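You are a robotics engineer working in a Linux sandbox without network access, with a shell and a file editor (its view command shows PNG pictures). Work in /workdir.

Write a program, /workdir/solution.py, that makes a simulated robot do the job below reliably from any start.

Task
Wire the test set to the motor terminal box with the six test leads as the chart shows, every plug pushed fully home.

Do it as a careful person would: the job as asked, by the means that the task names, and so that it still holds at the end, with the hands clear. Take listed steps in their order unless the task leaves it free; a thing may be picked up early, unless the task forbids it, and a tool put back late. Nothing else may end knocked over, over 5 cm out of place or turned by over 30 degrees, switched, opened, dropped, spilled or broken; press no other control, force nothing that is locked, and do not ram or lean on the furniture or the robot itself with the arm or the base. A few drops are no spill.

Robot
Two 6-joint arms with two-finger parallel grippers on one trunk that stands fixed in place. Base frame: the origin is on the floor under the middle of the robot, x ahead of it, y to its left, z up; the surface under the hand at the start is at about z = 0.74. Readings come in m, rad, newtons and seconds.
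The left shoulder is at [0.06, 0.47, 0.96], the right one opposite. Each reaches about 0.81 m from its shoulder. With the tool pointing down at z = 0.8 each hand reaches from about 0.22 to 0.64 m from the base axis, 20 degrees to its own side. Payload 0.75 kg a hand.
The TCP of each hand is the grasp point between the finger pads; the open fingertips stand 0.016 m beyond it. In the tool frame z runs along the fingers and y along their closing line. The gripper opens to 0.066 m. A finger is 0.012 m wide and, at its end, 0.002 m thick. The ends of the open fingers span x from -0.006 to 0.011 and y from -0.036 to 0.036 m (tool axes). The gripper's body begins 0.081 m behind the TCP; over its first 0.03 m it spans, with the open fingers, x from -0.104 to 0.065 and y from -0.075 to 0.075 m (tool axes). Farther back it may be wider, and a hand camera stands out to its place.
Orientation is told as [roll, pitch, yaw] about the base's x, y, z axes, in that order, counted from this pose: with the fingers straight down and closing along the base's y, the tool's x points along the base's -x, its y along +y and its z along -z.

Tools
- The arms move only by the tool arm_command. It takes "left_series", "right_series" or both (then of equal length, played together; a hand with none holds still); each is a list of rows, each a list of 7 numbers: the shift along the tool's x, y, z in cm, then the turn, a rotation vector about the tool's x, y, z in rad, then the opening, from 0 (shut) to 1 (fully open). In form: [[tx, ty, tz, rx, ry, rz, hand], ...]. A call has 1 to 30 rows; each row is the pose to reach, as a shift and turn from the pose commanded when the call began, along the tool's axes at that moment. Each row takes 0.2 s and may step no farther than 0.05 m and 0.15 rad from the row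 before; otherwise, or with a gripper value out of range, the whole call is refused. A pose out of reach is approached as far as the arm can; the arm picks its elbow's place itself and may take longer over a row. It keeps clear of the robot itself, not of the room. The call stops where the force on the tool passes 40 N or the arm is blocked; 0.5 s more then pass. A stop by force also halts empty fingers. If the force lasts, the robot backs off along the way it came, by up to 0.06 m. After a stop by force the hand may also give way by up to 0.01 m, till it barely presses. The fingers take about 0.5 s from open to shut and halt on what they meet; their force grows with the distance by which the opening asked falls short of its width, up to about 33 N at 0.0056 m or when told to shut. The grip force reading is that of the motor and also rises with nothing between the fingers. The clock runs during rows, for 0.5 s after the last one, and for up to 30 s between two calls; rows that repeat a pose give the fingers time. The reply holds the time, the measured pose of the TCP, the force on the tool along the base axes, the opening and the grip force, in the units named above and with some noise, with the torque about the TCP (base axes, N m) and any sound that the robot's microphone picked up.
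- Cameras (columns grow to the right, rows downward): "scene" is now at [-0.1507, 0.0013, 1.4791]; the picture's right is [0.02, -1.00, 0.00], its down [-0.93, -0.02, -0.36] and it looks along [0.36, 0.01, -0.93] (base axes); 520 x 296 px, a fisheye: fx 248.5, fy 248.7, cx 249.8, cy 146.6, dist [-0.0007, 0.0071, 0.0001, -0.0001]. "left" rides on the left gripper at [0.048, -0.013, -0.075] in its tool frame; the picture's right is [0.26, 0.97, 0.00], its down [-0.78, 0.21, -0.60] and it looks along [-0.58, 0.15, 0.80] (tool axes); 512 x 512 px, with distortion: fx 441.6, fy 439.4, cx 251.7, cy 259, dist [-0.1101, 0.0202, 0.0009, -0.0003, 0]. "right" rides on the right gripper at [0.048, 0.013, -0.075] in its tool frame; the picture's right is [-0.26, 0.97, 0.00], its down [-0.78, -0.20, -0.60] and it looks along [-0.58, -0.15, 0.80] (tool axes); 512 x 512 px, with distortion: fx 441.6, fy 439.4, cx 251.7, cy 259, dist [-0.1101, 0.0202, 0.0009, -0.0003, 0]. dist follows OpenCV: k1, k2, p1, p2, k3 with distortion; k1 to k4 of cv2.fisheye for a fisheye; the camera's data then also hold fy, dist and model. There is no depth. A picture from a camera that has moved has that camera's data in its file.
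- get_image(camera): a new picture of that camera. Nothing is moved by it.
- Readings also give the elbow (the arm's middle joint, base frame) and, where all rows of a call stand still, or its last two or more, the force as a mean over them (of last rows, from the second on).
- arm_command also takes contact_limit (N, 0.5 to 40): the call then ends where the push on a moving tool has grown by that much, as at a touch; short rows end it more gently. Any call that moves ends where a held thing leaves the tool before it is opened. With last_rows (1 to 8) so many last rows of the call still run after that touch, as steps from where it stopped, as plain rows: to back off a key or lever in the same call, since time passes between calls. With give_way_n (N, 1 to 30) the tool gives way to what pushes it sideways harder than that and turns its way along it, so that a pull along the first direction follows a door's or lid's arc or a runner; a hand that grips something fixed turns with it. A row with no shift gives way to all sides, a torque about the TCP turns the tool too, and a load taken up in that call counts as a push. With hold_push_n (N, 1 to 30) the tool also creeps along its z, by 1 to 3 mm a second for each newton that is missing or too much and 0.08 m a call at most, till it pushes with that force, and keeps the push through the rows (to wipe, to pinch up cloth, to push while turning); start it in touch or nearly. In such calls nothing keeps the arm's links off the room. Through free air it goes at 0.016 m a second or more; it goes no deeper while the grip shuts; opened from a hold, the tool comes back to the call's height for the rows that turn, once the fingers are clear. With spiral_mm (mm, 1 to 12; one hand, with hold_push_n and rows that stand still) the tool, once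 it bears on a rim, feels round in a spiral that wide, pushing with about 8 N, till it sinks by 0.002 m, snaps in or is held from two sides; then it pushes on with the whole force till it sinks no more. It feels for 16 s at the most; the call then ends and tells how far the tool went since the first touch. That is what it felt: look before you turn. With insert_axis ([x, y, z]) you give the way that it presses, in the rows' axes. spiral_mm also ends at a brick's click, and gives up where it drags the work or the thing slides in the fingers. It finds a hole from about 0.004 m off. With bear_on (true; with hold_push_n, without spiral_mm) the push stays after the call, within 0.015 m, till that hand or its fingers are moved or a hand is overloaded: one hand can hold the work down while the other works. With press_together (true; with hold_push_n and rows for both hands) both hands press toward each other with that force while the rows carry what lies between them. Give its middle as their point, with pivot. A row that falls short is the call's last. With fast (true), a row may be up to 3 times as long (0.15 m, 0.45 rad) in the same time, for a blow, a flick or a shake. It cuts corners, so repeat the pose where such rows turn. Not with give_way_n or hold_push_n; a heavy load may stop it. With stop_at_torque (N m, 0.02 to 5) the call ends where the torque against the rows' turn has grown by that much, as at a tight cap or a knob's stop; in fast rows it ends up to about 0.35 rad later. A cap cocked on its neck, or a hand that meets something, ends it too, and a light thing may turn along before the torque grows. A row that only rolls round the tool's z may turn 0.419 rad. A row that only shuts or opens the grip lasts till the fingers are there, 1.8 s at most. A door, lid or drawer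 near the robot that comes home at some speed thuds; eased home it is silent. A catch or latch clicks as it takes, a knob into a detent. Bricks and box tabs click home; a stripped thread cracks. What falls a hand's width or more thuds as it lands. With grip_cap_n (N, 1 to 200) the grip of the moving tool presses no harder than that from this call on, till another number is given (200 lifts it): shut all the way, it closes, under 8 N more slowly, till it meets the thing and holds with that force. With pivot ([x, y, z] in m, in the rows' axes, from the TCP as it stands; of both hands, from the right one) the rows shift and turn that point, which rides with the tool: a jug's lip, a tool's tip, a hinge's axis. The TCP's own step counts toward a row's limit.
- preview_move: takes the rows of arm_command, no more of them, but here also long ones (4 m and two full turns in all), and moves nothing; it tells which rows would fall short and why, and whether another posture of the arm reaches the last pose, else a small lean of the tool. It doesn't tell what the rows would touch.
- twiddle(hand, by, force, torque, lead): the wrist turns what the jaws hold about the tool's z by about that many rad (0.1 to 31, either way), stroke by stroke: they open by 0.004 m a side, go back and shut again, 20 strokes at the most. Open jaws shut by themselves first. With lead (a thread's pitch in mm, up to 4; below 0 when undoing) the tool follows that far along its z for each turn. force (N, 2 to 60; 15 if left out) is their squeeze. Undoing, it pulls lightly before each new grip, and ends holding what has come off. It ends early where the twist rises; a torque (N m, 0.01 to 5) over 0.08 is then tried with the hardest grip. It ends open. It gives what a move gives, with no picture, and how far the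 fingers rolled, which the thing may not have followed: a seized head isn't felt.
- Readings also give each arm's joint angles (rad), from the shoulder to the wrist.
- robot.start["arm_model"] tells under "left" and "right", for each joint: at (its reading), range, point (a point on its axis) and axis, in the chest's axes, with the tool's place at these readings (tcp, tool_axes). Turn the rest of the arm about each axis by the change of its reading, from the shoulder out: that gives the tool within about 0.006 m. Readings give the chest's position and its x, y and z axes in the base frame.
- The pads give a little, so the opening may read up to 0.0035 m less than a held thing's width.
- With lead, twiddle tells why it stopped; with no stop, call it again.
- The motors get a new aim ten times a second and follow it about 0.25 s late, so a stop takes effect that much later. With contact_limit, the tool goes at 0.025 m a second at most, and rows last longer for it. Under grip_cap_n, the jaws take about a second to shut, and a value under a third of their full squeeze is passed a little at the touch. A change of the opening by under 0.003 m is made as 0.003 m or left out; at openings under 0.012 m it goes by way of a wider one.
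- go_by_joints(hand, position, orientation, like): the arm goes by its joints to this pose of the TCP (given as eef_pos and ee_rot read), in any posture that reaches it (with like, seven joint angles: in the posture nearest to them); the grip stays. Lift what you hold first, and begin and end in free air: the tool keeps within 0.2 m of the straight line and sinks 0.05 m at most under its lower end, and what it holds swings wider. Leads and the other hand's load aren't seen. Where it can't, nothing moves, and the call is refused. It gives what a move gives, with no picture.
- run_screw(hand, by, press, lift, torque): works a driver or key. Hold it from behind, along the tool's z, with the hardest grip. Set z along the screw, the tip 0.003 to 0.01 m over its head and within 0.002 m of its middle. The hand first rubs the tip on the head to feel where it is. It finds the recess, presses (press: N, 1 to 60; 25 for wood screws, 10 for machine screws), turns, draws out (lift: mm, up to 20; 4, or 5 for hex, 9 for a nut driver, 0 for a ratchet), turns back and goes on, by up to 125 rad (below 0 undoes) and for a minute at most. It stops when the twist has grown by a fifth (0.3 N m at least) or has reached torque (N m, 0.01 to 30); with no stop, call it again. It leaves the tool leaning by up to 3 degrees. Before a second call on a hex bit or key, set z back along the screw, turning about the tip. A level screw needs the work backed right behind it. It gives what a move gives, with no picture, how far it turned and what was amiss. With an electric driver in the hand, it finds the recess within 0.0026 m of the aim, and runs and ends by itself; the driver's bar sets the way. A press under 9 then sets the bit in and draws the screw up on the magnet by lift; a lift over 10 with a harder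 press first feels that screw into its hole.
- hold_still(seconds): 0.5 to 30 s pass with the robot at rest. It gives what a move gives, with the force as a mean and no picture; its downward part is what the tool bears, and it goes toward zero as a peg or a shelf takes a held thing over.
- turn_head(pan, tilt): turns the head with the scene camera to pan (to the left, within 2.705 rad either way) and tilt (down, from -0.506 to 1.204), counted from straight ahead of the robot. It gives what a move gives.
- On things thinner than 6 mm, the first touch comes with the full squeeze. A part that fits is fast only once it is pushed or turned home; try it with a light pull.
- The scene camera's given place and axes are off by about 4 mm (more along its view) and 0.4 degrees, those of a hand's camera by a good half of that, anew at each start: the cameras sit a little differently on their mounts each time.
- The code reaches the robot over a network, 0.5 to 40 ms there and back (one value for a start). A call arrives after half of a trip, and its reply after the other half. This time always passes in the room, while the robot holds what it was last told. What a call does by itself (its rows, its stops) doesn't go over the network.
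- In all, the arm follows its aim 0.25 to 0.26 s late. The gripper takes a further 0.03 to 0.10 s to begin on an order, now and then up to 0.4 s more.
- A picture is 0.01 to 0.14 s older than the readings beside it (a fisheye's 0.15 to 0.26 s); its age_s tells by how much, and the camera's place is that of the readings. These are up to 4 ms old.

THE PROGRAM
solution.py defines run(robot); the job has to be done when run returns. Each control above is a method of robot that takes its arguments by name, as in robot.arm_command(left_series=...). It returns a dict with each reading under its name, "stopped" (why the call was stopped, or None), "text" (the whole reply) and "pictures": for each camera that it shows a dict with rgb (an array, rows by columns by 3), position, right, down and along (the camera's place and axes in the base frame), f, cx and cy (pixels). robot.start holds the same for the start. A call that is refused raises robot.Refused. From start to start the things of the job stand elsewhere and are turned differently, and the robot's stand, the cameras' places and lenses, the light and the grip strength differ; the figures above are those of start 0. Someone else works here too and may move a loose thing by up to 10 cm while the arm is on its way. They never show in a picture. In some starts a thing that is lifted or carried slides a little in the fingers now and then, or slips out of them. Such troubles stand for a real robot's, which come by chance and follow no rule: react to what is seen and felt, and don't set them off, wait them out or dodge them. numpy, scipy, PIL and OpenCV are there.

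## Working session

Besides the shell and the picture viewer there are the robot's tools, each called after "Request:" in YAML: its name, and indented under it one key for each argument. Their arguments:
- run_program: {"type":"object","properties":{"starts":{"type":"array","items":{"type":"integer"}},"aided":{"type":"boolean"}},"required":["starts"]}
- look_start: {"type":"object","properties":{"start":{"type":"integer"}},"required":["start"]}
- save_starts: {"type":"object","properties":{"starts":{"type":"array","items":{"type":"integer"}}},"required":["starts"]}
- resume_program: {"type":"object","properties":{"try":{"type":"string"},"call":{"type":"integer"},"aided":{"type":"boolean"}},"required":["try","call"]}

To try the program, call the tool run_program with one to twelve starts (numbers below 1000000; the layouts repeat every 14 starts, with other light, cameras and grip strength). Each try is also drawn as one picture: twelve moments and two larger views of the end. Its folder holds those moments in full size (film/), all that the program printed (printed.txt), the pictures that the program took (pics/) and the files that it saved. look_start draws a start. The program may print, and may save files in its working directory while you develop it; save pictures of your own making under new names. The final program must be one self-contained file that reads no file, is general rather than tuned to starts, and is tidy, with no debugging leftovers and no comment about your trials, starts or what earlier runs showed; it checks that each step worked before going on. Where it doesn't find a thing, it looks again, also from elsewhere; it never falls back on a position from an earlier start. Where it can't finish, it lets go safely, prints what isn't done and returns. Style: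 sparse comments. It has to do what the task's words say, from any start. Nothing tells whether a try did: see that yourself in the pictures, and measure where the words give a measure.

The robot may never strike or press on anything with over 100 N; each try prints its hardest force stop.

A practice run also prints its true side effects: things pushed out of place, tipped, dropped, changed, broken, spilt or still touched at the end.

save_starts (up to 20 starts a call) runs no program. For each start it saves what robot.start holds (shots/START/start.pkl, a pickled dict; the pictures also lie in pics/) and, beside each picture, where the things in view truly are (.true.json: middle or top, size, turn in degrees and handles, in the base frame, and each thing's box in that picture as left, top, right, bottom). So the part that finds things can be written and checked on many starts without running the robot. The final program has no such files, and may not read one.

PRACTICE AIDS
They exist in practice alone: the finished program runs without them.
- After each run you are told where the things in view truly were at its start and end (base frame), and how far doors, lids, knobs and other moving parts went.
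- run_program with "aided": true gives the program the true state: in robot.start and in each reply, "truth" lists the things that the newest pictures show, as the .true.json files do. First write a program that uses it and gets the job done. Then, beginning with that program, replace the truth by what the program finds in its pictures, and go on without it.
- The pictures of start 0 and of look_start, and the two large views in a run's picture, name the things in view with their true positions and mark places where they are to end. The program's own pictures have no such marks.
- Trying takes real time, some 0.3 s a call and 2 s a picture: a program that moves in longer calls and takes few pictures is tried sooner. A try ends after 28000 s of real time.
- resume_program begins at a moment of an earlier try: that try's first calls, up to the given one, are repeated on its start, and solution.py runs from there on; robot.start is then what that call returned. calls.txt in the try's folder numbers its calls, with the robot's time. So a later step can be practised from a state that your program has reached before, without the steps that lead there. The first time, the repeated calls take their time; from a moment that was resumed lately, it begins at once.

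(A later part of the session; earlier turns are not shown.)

```bash
cd /workdir && cat src/e_plug.py src/f_room.py
```

```text
# ---------------------------------------------------------------- plugs

HUES = {"red": (0.82, -0.43, -0.38), "yellow": (0.46, 0.36, -0.82), "green": (-0.69, 0.72, -0.03), "blue": (-0.63, -0.13, 0.77)}
COLOURS = [*HUES, "white", "black"]
LYING = TABLE + BODY_RADIUS


def lathe(*rings, square=0.0):
    """Corners of a solid along x; each ring is (x, radius), and `square` flattens its four sides."""
    angle = (np.arange(16) + 0.5) * np.pi / 8
    round_part = np.c_[np.cos(angle), np.sin(angle)]
    return np.vstack([np.c_[np.full(16, x), (r - square) * round_part / np.cos(np.pi / 16) + square * np.sign(round_part)] for x, r in rings])


BODY = lathe((-BODY_HALF, 0.0054), (0.001 - BODY_HALF, BODY_RADIUS), (BODY_HALF - 0.001, BODY_RADIUS), (BODY_HALF, 0.0054), square=0.00225)
PIN = lathe((BODY_HALF, PIN_RADIUS), (PIN_END - 0.0013, PIN_RADIUS), (PIN_END, 0.0009))
BOOT = lathe((-BODY_HALF, 0.00415), (BOOT_END, 0.0025))


def tones(view):
    """The picture in log colours, with the bench's colour as zero."""
    if not hasattr(view, "tones"):
        image = np.log(view.rgb + 10)
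        uv = np.mgrid[8:image.shape[1]:16, 8:image.shape[0]:16].reshape(2, -1).T
        rays = view.rays(uv) @ view.pose[:3, :3].T
        hits = view.pose[:3, 3] + rays * (TABLE - view.pose[2, 3]) / np.minimum(rays[:, 2:], -1e-3)
        free = sample(view.free, uv) > 0.5
        bench = free & (hits[:, 0] > 0.25) & (hits[:, 0] < 0.52)
        view.tones = image - np.median(sample(image, uv)[bench if bench.sum() > 40 else free], 0)
    return view.tones


def colour_of(tone):
    chroma = tone - tone.mean()
    strength = np.linalg.norm(chroma)
    if strength > 0.25:
        name = max(HUES, key=lambda hue: chroma @ HUES[hue])
        return name if chroma @ HUES[name] > 0.9 * strength else None
    if strength < 0.13 and not -0.5 < tone.mean() < 0.05:
        return "white" if tone.mean() > 0 else "black"
    return None


def likeness(view, colour):
    """A picture in which this colour is bright."""
    if colour in HUES:
        return (view.rgb - view.rgb.mean(2, keepdims=True)) @ np.float32(HUES[colour])
    return view.rgb.mean(2) * (1 if colour == "white" else -1)


def plug_outline(view, T):
    """Silhouette points of a plug, their normals, and their part: 0 body, 1 pin, 2 boot."""
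    solids = (BODY, PIN, BOOT)
    hulls = [cv2.convexHull(view.lens(apply(T, solid)).astype(np.float32)) for solid in solids]
    size = 0.001 * view.K[0, 0] / T[2, 3]
    kept = []
    for k, solid in enumerate(solids):
        points, normals = outline(view, T, solid, max(1.0, 0.6 * size))
        keep = np.array([all(cv2.pointPolygonTest(hull, tuple(uv), True) < -0.6 * size for j, hull in enumerate(hulls) if j != k)
                         for uv in view.lens(apply(T, points))])
        if solid is BOOT:
            keep &= points[:, 0] > BOOT_END + 0.001
        kept.append((points[keep], normals[keep], np.full(keep.sum(), k)))
    return [np.concatenate(column) for column in zip(*kept)]


def fit_plug(view, colour, prior, spread, reaches=(0.004, 0.002, 0.001), start=None):
    """Fit a plug's pose in the camera frame; also tells the share of each part's outline that was found."""
    T, image = prior if start is None else start, likeness(view, colour)
    if T[2, 3] < 0.04:
        return T, np.zeros(3), np.zeros(3)
    size = view.K[0, 0] / T[2, 3]
    for reach in reaches:
        points, normals, part = plug_outline(view, T)
        uv, reach = view.lens(apply(T, points)), max(1.5, reach * size)
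        found, strength = find_edges(view.free, image, uv, normals, reach, 1)
        pin = part == 1
        if pin.any():
            found[pin], strength[pin] = find_edges(view.free, tones(view) * 100, uv[pin], normals[pin], min(reach, max(1.5, 0.002 * size)))
        keep = strength > 2.5
        if keep.sum() < 12:
            return T, np.zeros(3), np.zeros(3)
        T, miss = solve_pose(view, T, points[keep], found[keep], normals[keep], prior, spread, prior, max(0.6, 0.00035 * size))
    shown = np.bincount(part, sample(view.free, uv) > 0.99, 3)
    hits = np.bincount(part[keep][miss < max(0.8, 0.0005 * size)], minlength=3)
    return T, hits / np.maximum(shown, 4), shown / np.maximum(np.bincount(part, minlength=3), 1)


def bench_map(view, boxes, centre, size):
    """The bench seen from above at 1 mm a cell: tones, where they are valid, and each cell's place."""
    steps = np.arange(-size / 2, size / 2, 0.001)
    grid = np.stack(np.broadcast_arrays(centre[0] + steps[:, None], centre[1] + steps[None, :], LYING), -1)
    uv, eye = view.pixels(grid), view.pose[:3, 3]
    valid = (sample(view.free, uv) > 0.99) & (np.linalg.norm(grid - eye, axis=-1) < 3.2 * (eye[2] - LYING))
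    valid &= (grid[..., 0] > 0.24) & (grid[..., 0] < 0.68) & ((grid - eye) @ view.pose[:3, 2] > 0.03)
    for box in boxes:
        foot = apply(inv(box), grid)
        valid &= (foot[..., 0] < 0) | (np.abs(foot[..., 1]) > BOX_HALF)
        corners = np.array(list(itertools.product((0, BOX_DEPTH), (-BOX_HALF, BOX_HALF), (-SOCKET_HEIGHT, BOX_HEIGHT - SOCKET_HEIGHT))))
        start, end = apply(inv(box), eye), foot
        with np.errstate(divide="ignore", invalid="ignore"):
            near, far = (corners[0] - start) / (end - start), (corners[-1] - start) / (end - start)
        valid &= np.minimum(near, far).max(-1) > np.minimum(np.maximum(near, far).min(-1), 1)
    return sample(tones(view), uv), valid, grid


def find_plugs(view, boxes, centre, size, only=None):
    """Plugs lying on the bench in this picture, as (colour, pose, quality)."""
    image, valid, grid = bench_map(view, boxes, centre, size)
    n = len(image)
    best, best_yaw, best_tone = np.zeros((n, n), np.float32), np.zeros((n, n)), np.zeros((n, n, 3), np.float32)
    weight = valid.astype(np.float32)
    layers = np.dstack([image * weight[..., None], weight])
    squares = (image ** 2).sum(2) * weight
    x, y = np.mgrid[-18:19, -18:19]
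    for yaw in rad(np.arange(-90, 90, 11.25)):
        ahead, aside = x * np.cos(yaw) + y * np.sin(yaw), y * np.cos(yaw) - x * np.sin(yaw)
        bands = [((np.abs(ahead) < 13) & (np.abs(aside - at) < half)).astype(np.float32) for at, half in ((0, 4.8), (10.5, 2), (-10.5, 2))]
        sums = [cv2.filter2D(layers, -1, band / band.sum()) for band in bands]
        core, left, right = (s[..., :3] / (s[..., 3:] + 1e-3) for s in sums)
        scatter = np.sqrt(np.maximum(cv2.filter2D(squares, -1, bands[0] / bands[0].sum()) / (sums[0][..., 3] + 1e-3) - (core ** 2).sum(2), 0))
        contrast = np.minimum(np.linalg.norm(core - left, axis=2), np.linalg.norm(core - right, axis=2))
        score = contrast / (scatter + 0.08) * (sums[0][..., 3] > 0.9) * (np.minimum(sums[1][..., 3], sums[2][..., 3]) > 0.3)
        better = score > best
        best[better], best_yaw[better], best_tone[better] = score[better], yaw, core[better]
    plugs = []
    tops = np.argwhere((best == cv2.dilate(best, np.ones((15, 15), np.uint8))) & (best > 1.0))
    for r, c in sorted(tops.tolist(), key=lambda top: -best[top[0], top[1]])[:16]:
        colour = colour_of(best_tone[r, c])
        if colour is None or colour != (only or colour) or any(np.linalg.norm(T[:2, 3] - grid[r, c, :2]) < 0.011 for _, T, _ in plugs):
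            continue
        fits = []
        for yaw in best_yaw[r, c] + np.array([0, np.pi]):
            prior = inv(view.pose) @ flat(*grid[r, c], yaw)
            T, hits, shown = fit_plug(view, colour, prior, np.array([0.008, 0.004, 0.002, 0.01, 0.02, 0.2]), (0.006, 0.003, 0.0015, 0.001))
            fits.append((hits @ (0.5, 0.25, 0.25), hits, shown, view.pose @ T))
        fits.sort(key=lambda fit: -fit[0])
        quality, hits, shown, T = fits[0]
        dbg("cand", colour, T[:3, 3], np.degrees(yaw_of(T)), best[r, c], hits, shown, fits[1][0])
        if hits[0] > 0.55 and shown[0] > 0.6 and quality > 0.55 and all(np.linalg.norm(T[:2, 3] - other[:2, 3]) > 0.011 for _, other, _ in plugs):
            plugs.append((colour, T, quality))
    return plugs


def refit_lying(view, boxes, colour, guess):
    """A closer fit of a lying plug; it is sought round about if it has moved."""
    prior = inv(view.pose) @ flat(*guess[:3, 3], yaw_of(guess))
    T, hits, shown = fit_plug(view, colour, prior, np.array([0.006, 0.006, 0.003, 0.03, 0.04, 0.2]), (0.005, 0.003, 0.0015, 0.0007))
    dbg("refit", hits, shown)
    dbg_data("fit", T=T, colour=colour, prior=prior, what="lying")
    if hits[0] > 0.6 and shown[0] > 0.4:
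        return view.pose @ T
    found = [T for _, T, _ in find_plugs(view, boxes, guess[:2, 3], 0.2, colour)]
    return min(found, key=lambda T: np.linalg.norm(T[:2, 3] - guess[:2, 3]), default=None)


def fit_held(view, mount, opening, colour, held, search):
    """The plug's pose in the tool frame, or None."""
    view = copy.copy(view)
    hide_fingers(view, mount, opening, 2, [np.sign(mount[1, 3])])
    prior = inv(mount) @ held
    T, hits, shown = fit_plug(view, colour, prior, np.array([0.003, 0.001, 0.002, 0.03, 0.08, 0.03]), (0.003, 0.0015, 0.0007, 0.0005))
    if not search:
        same = fit_plug(view, colour, prior, np.r_[[0.0001] * 3, [0.002] * 3], (0.0005,))
        if same[1] @ (2, 0.5, 1) > hits @ (2, 0.5, 1) - 0.25:
            T, hits, shown = same
    dbg("held", gap(held, mount @ T) * 1e3, hits, shown)
    dbg_data("fit", T=T, colour=colour, prior=prior, what="held")
    return mount @ T if hits[0] > 0.4 else None


def seated_depth(view, colour, seat):
    """How deep the pin is in its socket, or None if no such plug is there."""
    prior = inv(view.pose) @ seat
    T, hits, shown = fit_plug(view, colour, prior, np.array([0.005, 0.0003, 0.0003, 0.3, 0.02, 0.02]), (0.004, 0.002, 0.001, 0.0007))
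    dbg("seat", gap(np.eye(4), inv(prior) @ T) * 1e3, hits, shown)
    dbg_data("fit", T=T, colour=colour, prior=prior, what="seat")
    return HOME + (inv(prior) @ T)[0, 3] if hits[0] > 0.4 else None


# ---------------------------------------------------------------- clearances and grips

def block(*spans):
    return np.array(list(itertools.product(*(np.linspace(a, b, int(abs(b - a) / 0.018) + 2) for a, b in spans))))


HAND = np.vstack([block((-0.018, 0.018), (-0.07, 0.07), (-0.066, -0.09)),
                  block((-0.104, -0.05), (-0.025, 0.025), (-0.083, -0.125)),
                  block((0.036, 0.065), (-0.03, 0.03), (-0.062, -0.095)),
                  block((-0.03, 0.03), (-0.04, 0.04), (-0.1, -0.22))])
PAD = np.array([0.0017, 0, 0.012])
NARROW = 0.024


def finger_points(opening):
    return np.vstack([finger_corners(side, opening, -0.03) for side in (1, -1)]
                     + [block((-0.024, 0.03), (side * opening / 2, side * (opening / 2 + 0.024)), (-0.04, -0.064)) for side in (1, -1)])


def box_distance(boxes, points):
    least = np.inf
    for box in boxes:
        inside = apply(inv(box), points) - (BOX_DEPTH / 2, 0, BOX_HEIGHT / 2 - SOCKET_HEIGHT)
        beyond = np.abs(inside) - (BOX_DEPTH / 2, BOX_HALF, BOX_HEIGHT / 2)
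        distance = np.linalg.norm(beyond.clip(0), axis=1) + beyond.max(1).clip(max=0)
        least = min(least, distance.min(), BOX_DEPTH / 2 + 0.05 - inside[:, 0].max())
    return least


def clearance(boxes, tool, fingers):
    """How far the hand keeps from the boxes and what stands behind them, and its body from the bench."""
    body = apply(tool, HAND)
    return min(box_distance(boxes, np.vstack([body, apply(tool, fingers)])), body[:, 2].min() - TABLE - 0.01)


def grip_on_bench(lean, backwards=False, roll=0.0):
    """The tool in the frame of a lying plug, with the lower fingertip on the bench."""
    R = tool_axes(lean, np.pi * backwards, roll)
    tips = np.vstack([finger_corners(side, NARROW)[:4] for side in (1, -1)])
    height = -(tips @ R.T)[:, 2].min() - BODY_RADIUS
    pad = R @ PAD
    return pose((-pad[0], -pad[1] + (height + pad[2]) * R[1, 2] / R[2, 2], height), R)


def level(T):
    return flat(*T[:3, 3], yaw_of(T))


def upright(grip):
    """A tool pose in a plug's frame, rolled about the pin till the fingers close level."""
    return tidy(nudge([0, 0, 0, -np.arctan2(grip[2, 1], grip[1, 1]), 0, 0]) @ grip)


def backed(tool, distance):
    return tool @ pose((0, 0, -distance))


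def cable_needed(plug, other):
    ends = [apply(T, [(BOOT_END, 0, 0), (BOOT_END - 0.025, 0, 0)]) for T in (plug, other)]
    return 0.05 + np.linalg.norm(ends[0][1] - ends[1][1])


def clutter_map(view, boxes, centre, size):
    """A function that tells how much lies on the bench around given places (1 where unseen)."""
    image, valid, grid = bench_map(view, boxes, centre, size)
    levels = (image * 60 + 128).clip(0, 255).astype(np.uint8)
    odd = np.abs(levels.astype(np.float32) - cv2.medianBlur(levels, 31)).max(2) / 60
    clutter = blur(np.where(valid, ((odd - 0.1) / 0.15).clip(0, 1), 0.3).astype(np.float32), 2)
    return lambda points: sample(clutter - 0.3, (points[:, 1::-1] - grid[0, 0, 1::-1]) / 0.001) + 0.3
```

```bash
cd /workdir && cat src/g_job.py
```

```text
# ---------------------------------------------------------------- the job

CABLE = 0.39
CARRY = TABLE + 0.10
SHORT = 0.0007


class Job:
    def __init__(self, robot):
        self.robot = robot
        self.arms = [Arm(robot, name) for name in SIDE]
        self.panels = []
        self.chart = {}
        self.loose = {colour: [] for colour in COLOURS}
        self.wired = {}
        self.busy = None
        self.held = None
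        self.colour = None

    # ------------------------------------------------------------ getting about

    @property
    def boxes(self):
        return [panel.pose for panel in self.panels]

    def park(self, arm):
        goal = pose((0.25, 0.40 * arm.side, 1.05), tool_axes(rad(20)))
        if arm.tool[2, 3] < CARRY + 0.05:
            self.travel(arm, shifted(goal, (0.03, -0.08 * arm.side, -0.07)))
        arm.move(goal, grip=1)
        if self.busy is arm:
            self.busy = None

    def travel(self, arm, goal, grip=None):
        """Go up, across and down to a pose, clear of the boxes and of the plugs in them."""
        if self.busy not in (None, arm):
            self.park(self.busy)
        self.busy, start = arm, arm.tool
        fingers = finger_points(max(arm.opening, (grip or 0) * JAW))
        if self.held is not None:
            fingers = np.vstack([fingers, apply(self.held, PIN[-16::4])])
        least = min(0.012, *(clearance(self.boxes, T, fingers) - 0.002 for T in (start, goal)))
        for height, back in ((CARRY, 0), (CARRY, 0.03), (CARRY + 0.03, 0.06), (CARRY + 0.07, 0), (CARRY + 0.07, 0.08), (CARRY + 0.13, 0.05)):
            over = [shifted(T, (-back, 0, max(0, height - T[2, 3]))) for T in (start, goal)]
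            stops = [T for T, end in zip(over, (start, goal)) if not np.allclose(T, end)] + [goal]
            path = arm.route(stops, 0.02)
            if path and min(clearance(self.boxes, arm.forward(q)[0], fingers) for q in path) >= least:
                return arm.move(*stops, grip=grip, step=0.04 if self.held is None else 0.025)
        raise Setback(f"no clear way to {goal[:3, 3].round(2)}")

    def usable(self, arm, tool, opening=NARROW, margin=0.005, elbow=0.65):
        return clearance(self.boxes, tool, finger_points(opening)) > margin and arm.posture(tool, elbow) is not None

    def look(self, arm, first=None, doubt=0.02):
        """A hand picture; where a panel shows, it also tells where the hand truly is."""
        view = arm.look()
        ahead = apply(view.pose, (0, 0, 0.15))
        view.anchor = None
        for panel in sorted(self.panels, key=lambda p: (p is not first, np.linalg.norm(p.pose[:3, 3] - ahead))):
            T = panel.track(view, doubt) if panel.print is not None else None
            if T is not None:
                arm.correct(view, panel.pose @ inv(T))
                view.anchor = panel
                break
        return view

    def find_boxes(self):
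        for arm in self.arms:
            self.park(arm)
        for pan, tilt in ((0, 0.75), (0.15, 0.6), (-0.15, 0.9)):
            self.robot.turn_head(pan=pan, tilt=tilt)
            boxes = spot_boxes(View(self.robot.get_image(camera="scene")["pictures"]["scene"]))
            if boxes:
                self.panels = [Panel(T) for T in boxes]
                return
        raise Setback("the two boxes were not found")

    def learn_panels(self):
        sightings = []
        for arm, panel in zip(self.arms, self.panels):
            views, yaw = [], yaw_of(panel.pose)
            for distance, lean, aside in ((0.40, 20, 0), (0.45, 15, 0), (0.45, 15, 0.025), (0.45, 15, -0.025), (0.5, 5, 0)):
                target = apply(panel.pose, (0, aside, 0.005))
                arm.move(arm.aimed_at(target, distance, rad(lean), yaw - rad(10) * arm.side, (-0.015, 0, 0.016)))
                views.append(arm.look())
                if panel.learn(views[-1]):
                    break
            else:
                raise Setback("a socket panel could not be made out")
            for distance, lean, aside, swing in ((0.27, 20, -0.09, -15), (0.22, 25, 0.06, -20)):
                target = apply(panel.pose, (0, aside * arm.side, 0))
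                arm.move(arm.aimed_at(target, distance, rad(lean), yaw + rad(swing) * arm.side))
                views.append(arm.look())
            mount, quality = fit_mount(views, arm.mount, arm.opening)
            dbg("mount", arm.name, quality, gap(arm.mount, mount) * 1e3)
            if quality > 0.6:
                for view in views:
                    view.pose = view.pose @ inv(arm.mount) @ mount
                    hide_fingers(view, mount, arm.opening)
                arm.mount = mount
            sightings += views[-3:]
            self.park(arm)
        self.place_panels(sightings)

    def place_panels(self, views):
        """Put the panels where the hand cameras' places and their pictures agree best."""
        rough = np.array([[*p.pose[:2, 3], yaw_of(p.pose)] for p in self.panels])
        seen = [(view, [(k, T) for k, T in enumerate(p.track(view) for p in self.panels) if T is not None]) for view in views]
        placed = lambda x: [flat(px, py, TABLE + SOCKET_HEIGHT, yaw) for px, py, yaw in x.reshape(2, 3)]

        def residuals(x):
            poses, parts = placed(x), [((x.reshape(2, 3) - rough) / (0.015, 0.01, 0.03)).ravel()]
            for view, found in seen:
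                cameras = [poses[k] @ inv(T) for k, T in found]
                parts += [gap(view.pose, camera)[[0, 1, 5]] / (0.005, 0.005, 0.08) for camera in cameras]
                if len(cameras) == 2:
                    parts.append(gap(*cameras)[[0, 1, 5]] / (0.003, 0.003, 0.012))
            return np.concatenate(parts)

        x = least_squares(residuals, rough.ravel(), loss="soft_l1", x_scale=0.01).x
        dbg("panels", rough.ravel(), x, [[k for k, _ in found] for _, found in seen], residuals(x))
        for panel, T in zip(self.panels, placed(x)):
            panel.pose = T

    # ------------------------------------------------------------ finding plugs

    def inspect(self, spot, distance, swing=0.0, arm=None):
        """Look down on a place of the bench."""
        target = np.array([*spot[:2], LYING])
        near = arm or self.arms[int(target[1] < (0 if self.busy is None else -0.05 * self.busy.side))]
        for arm, lean, more in itertools.product([near] + self.arms, (0, 10, -10, 20), (0, 0.05, 0.1)):
            tool = arm.aimed_at(target, distance + more, rad(lean), swing - rad(15) * arm.side, (0.004, 0, 0.016))
            if self.usable(arm, tool, JAW, 0.015, 0.55):
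                self.travel(arm, tool, grip=1)
                return self.look(arm)
        raise Setback(f"no view of {target.round(2)}")

    def note_plugs(self, view, spot, size, only=None):
        found = find_plugs(view, self.boxes, spot, size, only)
        for colour in COLOURS if only is None else [only]:
            fresh = [T for name, T, _ in found if name == colour]
            older = [T for T in self.loose[colour] if all(np.linalg.norm(T[:2, 3] - new[:2, 3]) > 0.03 for new in fresh)]
            self.loose[colour] = (fresh + older)[:len(self.open_sockets(colour))]
        dbg("plugs", [(name, (T[:3, 3] * 1e3).round().tolist(), round(np.degrees(yaw_of(T))), round(q, 2)) for name, T, q in found])
        return [T for name, T, _ in found]

    def sweep(self, only=None, near=0.0):
        """Go over the bench; when one colour is sought, till a plug of it shows."""
        rounds = ((0.44, 0.33, 0), (0.36, 0.26, 0.5), (0.52, 0.26, -0.3))
        for x, distance, swing in rounds[:3 if only else 1]:
            places = np.arange(0.525, -0.6, -0.15) if swing == 0 else np.arange(0.6, -0.61, -0.12)
            for y in sorted(places, key=lambda y: abs(y - near)) if only else places:
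                try:
                    view = self.inspect((x, y), distance, swing * np.sign(y))
                except Setback:
                    continue
                if self.note_plugs(view, (x, y), 0.4, only) and only:
                    return
        if only:
            raise Setback(f"a {only} plug was not found")

    def locate(self, colour):
        """Fresh poses of the loose plugs of this lead that can be seen."""
        guesses, self.loose[colour] = self.loose[colour], []
        for guess, (distance, swing) in itertools.product(guesses, ((0.22, 0), (0.3, 0.5))):
            missing = len(self.loose[colour]) < len(guesses)
            if missing and all(np.linalg.norm(guess[:2, 3] - T[:2, 3]) > 0.03 for T in self.loose[colour]):
                spot = np.mean([T[:2, 3] for T in guesses if np.linalg.norm(T[:2, 3] - guess[:2, 3]) < 0.1], 0)
                self.note_plugs(self.inspect(spot, distance, swing * np.sign(spot[1])), spot, 0.3, colour)
        if not self.loose[colour]:
            self.sweep(colour, guesses[0][1, 3] if guesses else 0.0)
        return list(self.loose[colour])

    # ------------------------------------------------------------ choosing what to do

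    def open_sockets(self, colour):
        return [socket for socket in self.chart[colour] if socket not in self.wired]

    def seat(self, socket, depth=HOME):
        """The pose of a plug whose pin is this deep in a socket."""
        return self.panels[socket[0]].pose @ pose(SOCKETS[socket[1]] + (depth - PIN_END, 0, 0))

    def socket_roll(self, arm, socket, grip):
        """The least roll about the pin with which this arm serves a socket, or None."""
        for roll, elbow in itertools.chain(itertools.product((0, 8, 16), [0.9]), itertools.product((16, 22), [0.7])):
            rolled = nudge([0, 0, 0, -rad(roll) * arm.side, 0, 0]) @ grip
            if all(self.usable(arm, self.seat(socket, depth) @ rolled, 0.013, 0.001, elbow) for depth in (0.018, -0.035)):
                return -rad(roll) * arm.side
        return None

    def can_take(self, arm, plug, grip, spare=0.0):
        tool = level(plug) @ grip
        return self.usable(arm, tool, elbow=0.62 + spare) and self.usable(arm, backed(tool, 0.04), elbow=0.5)

    def direct_way(self, plug, socket, spare=0.0):
        """An arm and a grip that bring this plug straight to the socket."""
        for lean in (30, 24, 18, 35, 13):
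            grip = grip_on_bench(rad(lean))
            for arm in sorted(self.arms, key=lambda arm: -arm.side * self.seat(socket)[1, 3]):
                if self.can_take(arm, plug, grip, spare) and self.socket_roll(arm, socket, grip) is not None:
                    return arm, grip
        return None

    def handover_places(self, colour, socket):
        """Free places on the bench from which the socket can be served, the best first."""
        centre = np.array([0.37, np.clip(self.seat(socket)[1, 3], -0.02, 0.02)])
        clutter = clutter_map(self.inspect(centre, 0.3), self.boxes, centre, 0.4)
        footprint = block((-0.035, 0.035), (-0.02, 0.02), (0, 0))
        anchors = [self.seat(other) for other in self.chart[colour] if other in self.wired]
        places = []
        for x, y, yaw in itertools.product(np.arange(0.31, 0.44, 0.015), np.arange(-0.09, 0.091, 0.015), rad([0, -15, 15])):
            T = flat(x, y, LYING, yaw)
            strain = max([0] + [cable_needed(T, anchor) - CABLE + 0.05 for anchor in anchors])
            cost = 3 * clutter(apply(T, footprint)).mean() + 30 * strain + 2 * abs(x - 0.36) + abs(y) + 0.1 * abs(yaw)
            places.append((cost, T))
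        return [T for _, T in sorted(places, key=lambda place: place[0])]

    def hand_over(self, colour, plug, socket):
        """Lay a plug down where the arm that serves the socket can take it."""
        grips = [grip_on_bench(rad(lean), backwards, rad(roll)) for roll in (0, 15, -15, 28, -28) for backwards in (False, True)
                 for lean in (20, 10, 30, 0, 40)]
        takers = [(arm, grip) for grip in grips for arm in sorted(self.arms, key=lambda arm: -arm.side * plug[1, 3])
                  if self.can_take(arm, plug, grip)][:6]
        if not takers:
            raise Setback(f"the {colour} plug is out of reach")
        places = self.handover_places(colour, socket)
        options = ((arm, grip, place) for share in (places[:40], places[40:]) for arm, grip in takers for place in share
                   if self.can_take(arm, place, grip) and self.direct_way(place, socket, 0.2))
        arm, grip = takers[0]
        nearer = ((arm, grip, place) for place in (flat(0.38, y * arm.side, LYING, 0) for y in (0.1, 0.16, 0.22))
                  if self.can_take(arm, place, grip))
        choice = next(itertools.chain(options, nearer), None)
        if choice is None:
            raise Setback(f"no place to lay the {colour} plug")
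        arm, grip, place = choice
        self.pick(arm, colour, plug, grip)
        self.put_down(arm, place)

    def advance(self, colour):
        """Bring one plug of this lead a step further."""
        plugs, sockets = sorted(self.locate(colour), key=lambda T: -T[1, 3]), self.open_sockets(colour)
        pairs = list(zip(plugs, sockets)) if len(plugs) == len(sockets) else []
        pairs.sort(key=lambda pair: -abs(pair[0][1, 3]))
        pairs += sorted(itertools.product(plugs, sockets), key=lambda pair: abs(pair[0][1, 3] - self.seat(pair[1])[1, 3]))
        for plug, socket in pairs:
            way = self.direct_way(plug, socket)
            if way:
                dbg("== direct", colour, plug[:3, 3], socket, way[0].name)
                self.pick(way[0], colour, plug, way[1])
                return self.plug_in(way[0], socket)
        dbg("== hand over", colour, pairs[0][0][:3, 3], pairs[0][1])
        self.hand_over(colour, *pairs[0])

    # ------------------------------------------------------------ taking and laying down

    def pick(self, arm, colour, plug, grip):
        known = plug
        self.travel(arm, backed(level(plug) @ grip, 0.04), grip=NARROW / JAW)
        for height in (0.04, 0.04, 0.018, None):
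            view = self.look(arm)
            seen = refit_lying(view, self.boxes, colour, plug)
            if seen is None:
                raise Setback(f"the {colour} plug is not where it was")
            moved, plug = np.linalg.norm(seen[:2, 3] - plug[:2, 3]), seen
            dbg("hover", plug[:3, 3] * 1e3, np.degrees(yaw_of(plug)), moved)
            tool = level(plug) @ grip
            if moved > 0.01 and not self.can_take(arm, plug, grip, -0.1):
                raise Setback(f"the {colour} plug has moved")
            lined_up = np.linalg.norm((inv(tool) @ arm.tool)[:2, 3]) < 0.003
            if lined_up and -(inv(tool) @ arm.tool)[2, 3] < 0.025 or height is None:
                break
            arm.move(backed(tool, 0.018 if moved < 0.01 else height), step=0.015)
        arm.move(shifted(tool, (0, 0, -0.0025)), step=0.008, learn=False)
        short = gap(tool, arm.tool)[:3]
        dbg("landed", short * 1e3)
        if short[2] > 0.006:
            arm.move(backed(tool, 0.04))
            raise Setback(f"the fingers did not get down beside the {colour} plug")
        arm.set_grip(0, 3)
        if not 0.009 < arm.opening < 0.0138:
            arm.set_grip(NARROW)
            arm.move(backed(tool, 0.04))
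            raise Setback(f"the fingers did not close on the {colour} plug alone")
        self.colour, self.held = colour, inv(grip)
        self.loose[colour] = [T for T in self.loose[colour] if T is not known]
        arm.move(backed(tool, 0.015), backed(tool, 0.05), step=0.012)
        self.watch(arm, search=True)

    def watch(self, arm, panel=None, doubt=0.02, search=False):
        """See how the plug sits in the fingers; tells its pose in the room."""
        view = self.look(arm, panel, doubt)
        held = fit_held(view, arm.mount, arm.opening, self.colour, self.held, search) if arm.opening > 0.008 else None
        if held is None:
            raise Setback(f"the {self.colour} plug is no longer seen in the fingers")
        self.held = held
        if panel is not None and view.anchor is not panel:
            raise Setback("the panel is hidden")
        return view.pose @ inv(arm.mount) @ held

    def put_down(self, arm, place):
        tool = place @ inv(self.held)
        self.travel(arm, shifted(tool, (0, 0, 0.025)))
        self.look(arm)
        tips = np.vstack([finger_corners(side, arm.opening)[:4] for side in (1, -1)])
        sink = apply(tool, np.vstack([tips, apply(self.held, BODY)]))[:, 2].min() - TABLE
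        arm.move(shifted(tool, (0, 0, -sink - 0.001)), step=0.008, learn=False)
        arm.set_grip(NARROW)
        self.loose[self.colour].insert(0, place)
        self.held = None
        arm.move(backed(arm.tool, 0.05), step=0.015)

    # ------------------------------------------------------------ plugging in

    def plug_in(self, arm, socket):
        panel, hole = self.panels[socket[0]], self.seat(socket, 0) @ pose((PIN_END, 0, 0))
        axis = hole[:3, 0]

        def lined_up(depth):
            grip = upright(inv(self.held))
            roll = self.socket_roll(arm, socket, grip)
            if roll is None:
                raise Setback(f"the {self.colour} plug sits askew in the fingers")
            return self.seat(socket, depth) @ nudge([0, 0, 0, roll, 0, 0]) @ grip

        def tip():
            return apply(inv(hole) @ self.watch(arm, panel, 0.004), (PIN_END, 0, 0))

        def tip_at(place):
            return pose(apply(hole, place) - axes @ apply(self.held, (PIN_END, 0, 0)), axes)

        self.travel(arm, shifted(lined_up(-0.045), (0, 0, 0.012)))
        self.watch(arm, panel)
        for _ in range(5):
            arm.move(lined_up(-0.026), step=0.012)
            self.watch(arm, panel)
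            axes = lined_up(0)[:3, :3]
            for depth in (-0.018, -0.011, -0.005, -0.001):
                arm.creep(tip_at((depth, 0, 0)))
                at = tip()
                dbg("tip", depth, at * 1e3)
            for tries in range(9):
                miss = np.linalg.norm(at[1:])
                if at[0] > 0.0035 or miss > 0.005:
                    break
                beyond = np.r_[0, -at[1:]] / max(miss, 1e-6) * min(miss, 0.0004 * tries)
                arm.creep(tip_at((at[0] + 0.002, 0, 0) + beyond), (1.5 + 0.4 * tries) * axis + hole[:3, :3] @ beyond * 800, learn=False)
                at = tip()
                dbg("feel", tries, at * 1e3, arm.force)
            if at[0] > 0.0035 and np.linalg.norm(at[1:]) < 0.0025:
                return self.seat_fully(arm, socket)
        raise Setback(f"the {self.colour} plug did not find its socket")

    def push_home(self, arm, socket, least):
        """Push straight, ever harder, till the plug is down to its shoulder and goes no farther."""
        seat = self.seat(socket, 0)
        depth = (inv(seat) @ arm.tool @ self.held)[0, 3]
        for force in (6, 11, 16, 20, 23, 26, 28, 30):
            stopped = arm.creep(shifted(arm.tool, seat[:3, 0] * np.clip(HOME - depth, 0, 0.003)), seat[:3, 0] * force, learn=False)
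            self.look(arm, self.panels[socket[0]], 0.004)
            before, depth = depth, (inv(seat) @ arm.tool @ self.held)[0, 3]
            dbg("push", force, depth * 1e3, arm.force)
            if stopped or depth > HOME + 0.004 or force >= least and depth > HOME - 0.0012 and depth - before < 0.0005:
                break
        arm.creep(arm.tool, learn=False)

    def seat_fully(self, arm, socket):
        """Push the held plug home, let go and see that it is."""
        colour, panel = self.colour, self.panels[socket[0]]
        for least in (16, 26, 30):
            self.push_home(arm, socket, least)
            arm.set_grip(NARROW)
            self.held = None
            depth = seated_depth(self.look(arm, panel), colour, self.seat(socket))
            dbg("== seated", colour, socket, depth)
            if depth is None or depth > HOME - SHORT or least == 30:
                break
            arm.set_grip(0, 3)
            self.held = inv(arm.tool) @ self.seat(socket, depth)
        arm.move(backed(arm.tool, 0.05), step=0.015)
        if depth is None:
            self.loose[colour].insert(0, level(shifted(self.seat(socket), (-0.02, 0, 0))))
            raise Setback(f"the {colour} plug did not stay in its socket")
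        self.wired[socket] = depth

    def recover(self):
        """Lay down what is held and get the hand up."""
        arm = self.busy
        if self.held is None:
            return
        here = arm.tool @ self.held
        try:
            arm.move(shifted(arm.tool, -0.025 * here[:3, 0] + (0, 0, 0.005)), step=0.012)
            self.put_down(arm, flat(min(here[0, 3], self.boxes[0][0, 3] - 0.14), here[1, 3], LYING, yaw_of(here)))
        except Setback:
            arm.set_grip(NARROW)
            self.held = None
            self.loose[self.colour].insert(0, level(here))
            arm.send([backed(arm.aim, k * 0.015) for k in (1, 2, 3)])

    def wire(self):
        self.find_boxes()
        self.learn_panels()
        self.chart = {"red": [(0, 0), (1, 1)], "yellow": [(0, 1), (1, 0)], "blue": [(0, 2), (1, 3)], "green": [(0, 3), (1, 2)], "white": [(0, 4), (1, 5)], "black": [(0, 5), (1, 4)]}
        self.sweep()
        middle = np.mean([box[1, 3] for box in self.boxes])
        order = sorted(COLOURS, key=lambda colour: min([abs(T[1, 3] - middle / 2) for T in self.loose[colour]] + [1]))
        for colour in order:
            for _ in range(7):
                if not self.open_sockets(colour):
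                    break
                try:
                    self.advance(colour)
                except Setback as setback:
                    dbg("!! setback", setback)
                    self.recover()
        for arm in self.arms:
            self.park(arm)
        dbg("== wired", len(self.wired))


def run(robot):
    Job(robot).wire()
```

```bash
cd /workdir && cat dev/dbg.py dev/aid.py dev/build.py dev/lib.py dev/runlib.py dev/show.py; ls runs; ls runs/010_start0 | head -30; grep "==\|!!\|Error" runs/010_start0/log.txt
```

```text
import pickle as _pk, time as _tm
_LOG, _EV, _N, _VIEWS = [], [], [0], []
_T, _T0 = {}, _tm.time()
def _fmt(x):
    if isinstance(x, np.ndarray): return np.array2string(x, precision=4 if np.abs(x).max(initial=0) < 1 else 1, suppress_small=True, max_line_width=300)
    if isinstance(x, (float, np.floating)): return "%.4g" % x
    return str(x)
def dbg(*a):
    s = " ".join(_fmt(x) for x in a); _LOG.append("[%d] %s" % (_N[0], s))
    if globals().get("ECHO"): print(s)
def _flush():
    while _VIEWS:
        k, v = _VIEWS.pop(); _EV[k]["final"] = v.pose.copy()
def dbg_view(arm, view):
    _flush()
    _VIEWS.append((len(_EV), view)); _EV.append(dict(kind="view", n=_N[0], arm=arm.name, pose=view.pose.copy(), mount=arm.mount.copy(), opening=arm.opening, q=arm.q.copy(), offset=arm.offset.copy()))
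def dbg_move(arm, options):
    r = arm.reply
    _EV.append(dict(kind="move", n=_N[0], arm=arm.name, aim=arm.aim.copy(), q=arm.q.copy(), options=options, stopped=r["stopped"], force=arm.force, tool=arm.tool, opening=arm.opening))
    extra = [l for l in r["text"].split("\n") if not l.startswith(("left_", "right_", "time_s", "chest", "head pan", "left joints", "right joints"))]
    dbg("  mv", arm.name, arm.tool[:3, 3] * 1e3, "q", arm.q.round(2).tolist(), "lag", (arm.aim[:3, 3] - arm.reading[:3, 3]) * 1e3, "F", arm.force, "op", arm.opening, r["stopped"] or "", *extra)
def dbg_data(kind, **kw):
    _EV.append(dict(kind=kind, n=_N[0], **kw))
class _Spy:
    def __init__(s, r): s._r = r; s.start = r.start; s.Refused = r.Refused; s.truth = r.start.get("truth")
    def __getattr__(s, k):
        f = getattr(s._r, k)
        def g(**kw):
            if k != "preview_move": _N[0] += 1
            t = _tm.time(); r = f(**kw); _T[k] = _T.get(k, 0) + _tm.time() - t
            if r.get("truth"): s.truth = r["truth"]; _EV.append(dict(kind="truth", n=_N[0], truth=r["truth"]))
            return r
        return g
def dbg_save():
    dbg("== time", round(_tm.time() - _T0), {k: round(v) for k, v in _T.items()})
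    _flush()
    open("log.txt", "w").write("\n".join(_LOG) + "\n"); _pk.dump(_EV, open("ev.pkl", "wb"))
# practice aid: black plugs on the bench come from the truth
_find_plugs, _refit = find_plugs, refit_lying
_JOB=[None]
_init=Job.__init__
def _i(s,r): _init(s,r); _JOB[0]=s
Job.__init__=_i
def _true(colour):
    out=[]
    for t in _JOB[0].robot.truth or []:
        if t['name']==colour+' plug' and t['centre'][2]<0.76:
            out.append(flat(t['centre'][0]+0.003,t['centre'][1],LYING,rad(t['yaw']+90))@pose((-0.0085,0,0)))
    return out
def find_plugs(view,boxes,centre,size,only=None):
    F=[f for f in _find_plugs(view,boxes,centre,size,only) if f[0]!='black']
    if only in (None,'black'): F+=[('black',T,1.0) for T in _true('black')]
    return F
def refit_lying(view,boxes,colour,guess):
    T=_refit(view,boxes,colour,guess)
    if colour=='black': return min(_true('black'),key=lambda T:np.linalg.norm(T[:2,3]-guess[:2,3]),default=None)
    return T
import sys,glob,re
# usage: build.py [final | dev [extra.py]]
mode=sys.argv[1]
text="".join(open(f).read() for f in sorted(glob.glob('/workdir/src/*.py')))
if mode=='final':
    text="".join(l for l in text.splitlines(True) if not re.match(r'\s*dbg\w*\(',l))
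    text=text.rstrip()+"\n"
else:
    text+="\n"+open('/workdir/dev/dbg.py').read()
    for f in sys.argv[2:]: text+="\n"+open(f).read()
    text+='''
_run = run
def run(robot):
    import traceback
    try: _run(_Spy(robot))
    except Exception: dbg(traceback.format_exc()); print(traceback.format_exc()[-900:])
    finally: dbg_save()
'''
compile(text,'solution.py','exec')
open('/workdir/solution.py','w').write(text)
print(len(text.splitlines()),'lines')
import glob, json, pickle, os
os.chdir('/workdir')
for _f in sorted(glob.glob('src/*.py'))+['dev/dbg.py']: exec(compile(open(_f).read(),_f,'exec'))
np.set_printoptions(suppress=True,precision=4,linewidth=200)
def load(f):
    d=json.load(open(f[:-4]+'.json')); d['rgb']=cv2.imread(f)[...,::-1].copy(); return d
class Fake:
    def __init__(s,i): s.start=pickle.load(open(f'shots/{i}/start.pkl','rb'))
def save(im,f='dev/v.png'): cv2.imwrite(f,np.clip(im,0,255).astype(np.uint8)[...,::-1])
def tile(ims,cols):
    H=max(i.shape[0] for i in ims);W=max(i.shape[1] for i in ims)
    ims=[np.pad(i,((0,H-i.shape[0]),(0,W-i.shape[1]),(0,0))) for i in ims]
    while len(ims)%cols: ims.append(np.zeros_like(ims[0]))
    return np.vstack([np.hstack(ims[i:i+cols]) for i in range(0,len(ims),cols)])
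def draw(v,T,im=None,col=(255,0,255),sc=1):
    im=v.rgb.copy() if im is None else im
    p,n,k=plug_outline(v,T)
    for u in (v.lens(apply(T,p))+0.5)*sc-0.5:
        x,y=u.round().astype(int)
        if 0<=x<im.shape[1] and 0<=y<im.shape[0]: im[y:y+2,x:x+2]=col
    return im
def crop(v,T,half=60,sc=3,col=(255,0,255)):
    im=cv2.resize(v.rgb,None,fx=sc,fy=sc,interpolation=cv2.INTER_CUBIC); draw(v,T,im,col,sc)
    x,y=(v.lens(T[:3,3])*sc).astype(int); h=half*sc
    return np.pad(im,((h,h),(h,h),(0,0)))[y:y+2*h,x:x+2*h][::-1,::-1]
exec(open('/workdir/dev/lib.py').read())
class Run:
    def __init__(s,name):
        s.dir=glob.glob(f'/workdir/runs/{name}*')[0]; s.ev=pickle.load(open(s.dir+'/ev.pkl','rb'))
        files=[f for f in sorted(glob.glob(s.dir+'/pics/*.png'),key=lambda f:int(os.path.basename(f).split('_')[0])) if 'scene' not in f and not os.path.basename(f).startswith('000')]
        s.vev=[e for e in s.ev if e['kind']=='view']; s.files={e['n']:f for e,f in zip(s.vev,files)}; s.vev={e['n']:e for e in s.vev}
        if len(files)!=len(s.vev): print('mismatch',len(files),len(s.vev))
    def view(s,n):
        e=s.vev[n]; v=View(load(s.files[n])); v.pose=e.get('final',e['pose']); v.mount=e['mount']; v.opening=e['opening']; hide_fingers(v,e['mount'],e['opening']); return v
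    def data(s,n,kind): return [e for e in s.ev if e['n']==n and e['kind']==kind]

def show(name,ns,cols=4,sc=0.8,box=None,gamma=0.7):
    R=Run(name) if isinstance(name,str) else name; out=[]
    for n in ns:
        v=R.view(n); im=cv2.resize(255*(v.rgb/255)**gamma,None,fx=sc,fy=sc,interpolation=cv2.INTER_CUBIC if sc>1 else cv2.INTER_AREA)
        for d in R.data(n,'fit')[-1:]: draw(v,d['T'],im,(0,255,0) if d.get('colour')!='green' else (255,0,255),sc)
        im=im[::-1,::-1]
        if box: im=im[int(box[1]*sc):int(box[3]*sc),int(box[0]*sc):int(box[2]*sc)]
        im=np.ascontiguousarray(im.clip(0,255).astype(np.uint8)); cv2.putText(im,str(n),(5,20),0,0.7,(255,0,255),2); out.append(im)
    save(tile(out,cols))
exec(open('/workdir/dev/runlib.py').read())
import sys
# show.py run n,n,n [cols sc [x0,y0,x1,y1]]
a=sys.argv; R=Run(a[1]); ns=[]
for p in a[2].split(','):
    if '-' in p:
        lo,hi=map(int,p.split('-')); ns+=[n for n in R.files if lo<=n<=hi]
    else: ns.append(min(R.files,key=lambda n:abs(n-int(p)-0.1)))
show(R,ns,int(a[3]) if len(a)>3 else 4,float(a[4]) if len(a)>4 else 0.7,list(map(int,a[5].split(','))) if len(a)>5 else None)
002_start1
003_start0
004_start0
004_start1
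004_start2
005_start0
006_start0
007_start0
008_start0
009_start0
010_start0
calls.txt
ev.pkl
film
film.png
log.txt
pics
printed.txt
solution.py
[39] == direct black [ 0.4175 -0.0911  0.7464] (1, 4) right
[76] == seated black (1, 4) 0.01709
[79] == direct black [ 0.4258 -0.0243  0.7464] (0, 5) right
[116] == seated black (0, 5) 0.01736
[123] == direct red [0.4943 0.0932 0.7452] (0, 0) left
[164] == seated red (0, 0) 0.01753
[169] == hand over red [0.469  0.0294 0.7459] (1, 1)
[186] == hand over red [0.3772 0.0346 0.7465] (1, 1)
[187] !! setback the left hand met something
[189] == hand over red [0.3771 0.0346 0.7467] (1, 1)
[206] == direct red [ 0.4189 -0.0181  0.7425] (1, 1) right
[249] == seated red (1, 1) 0.0179
[252] == direct yellow [ 0.4625 -0.1809  0.747 ] (1, 0) right
[289] == seated yellow (1, 0) 0.01563
[305] == seated yellow (1, 0) 0.0165
[308] == hand over yellow [ 0.4937 -0.2408  0.7475] (0, 1)
[325] == direct yellow [0.3495 0.006  0.7411] (0, 1) left
[364] == seated yellow (0, 1) 0.01692
[371] == direct white [0.4697 0.2068 0.748 ] (0, 4) left
[377] !! setback the fingers did not get down beside the white plug
[379] == direct white [0.4694 0.2076 0.7456] (0, 4) left
[416] == seated white (0, 4) 0.01694
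[419] == hand over white [0.5044 0.2565 0.7484] (1, 5)
[430] !! setback the left hand met something
[432] == hand over white [0.5042 0.2564 0.7486] (1, 5)
[437] !! setback the left hand met something
[439] == hand over white [0.5044 0.2565 0.7485] (1, 5)
[444] !! setback the left hand met something
[446] == hand over white [0.5042 0.2564 0.7488] (1, 5)
[457] !! setback the left hand met something
[459] == hand over white [0.5033 0.2564 0.7495] (1, 5)
[470] !! setback the left hand met something
[474] == direct green [ 0.5179 -0.3715  0.7449] (1, 2) right
[511] == seated green (1, 2) 0.01732
[514] == hand over green [ 0.4929 -0.287   0.7458] (0, 3)
[531] == direct green [ 0.3534 -0.0405  0.7505] (0, 3) left
[545] !! setback the green plug is no longer seen in the fingers
[555] == direct green [ 0.3316 -0.041   0.7478] (0, 3) left
[598] == seated green (0, 3) 0.01733
[601] == direct blue [0.542  0.4154 0.7484] (0, 2) left
[613] !! setback the blue plug sits askew in the fingers
[623] == direct blue [0.4987 0.3447 0.7471] (0, 2) left
[666] == seated blue (0, 2) 0.01717
[669] == hand over blue [0.4078 0.1471 0.7437] (1, 3)
[686] == direct blue [ 0.3587 -0.0443  0.7467] (1, 3) right
[698] !! setback the panel is hidden
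[706] == direct blue [ 0.3868 -0.1552  0.7468] (1, 3) right
[743] == seated blue (1, 3) 0.01767
[747] == wired 11
[747] == time 1463 {'arm_command': 1176, 'turn_head': 1, 'get_image': 193}
```

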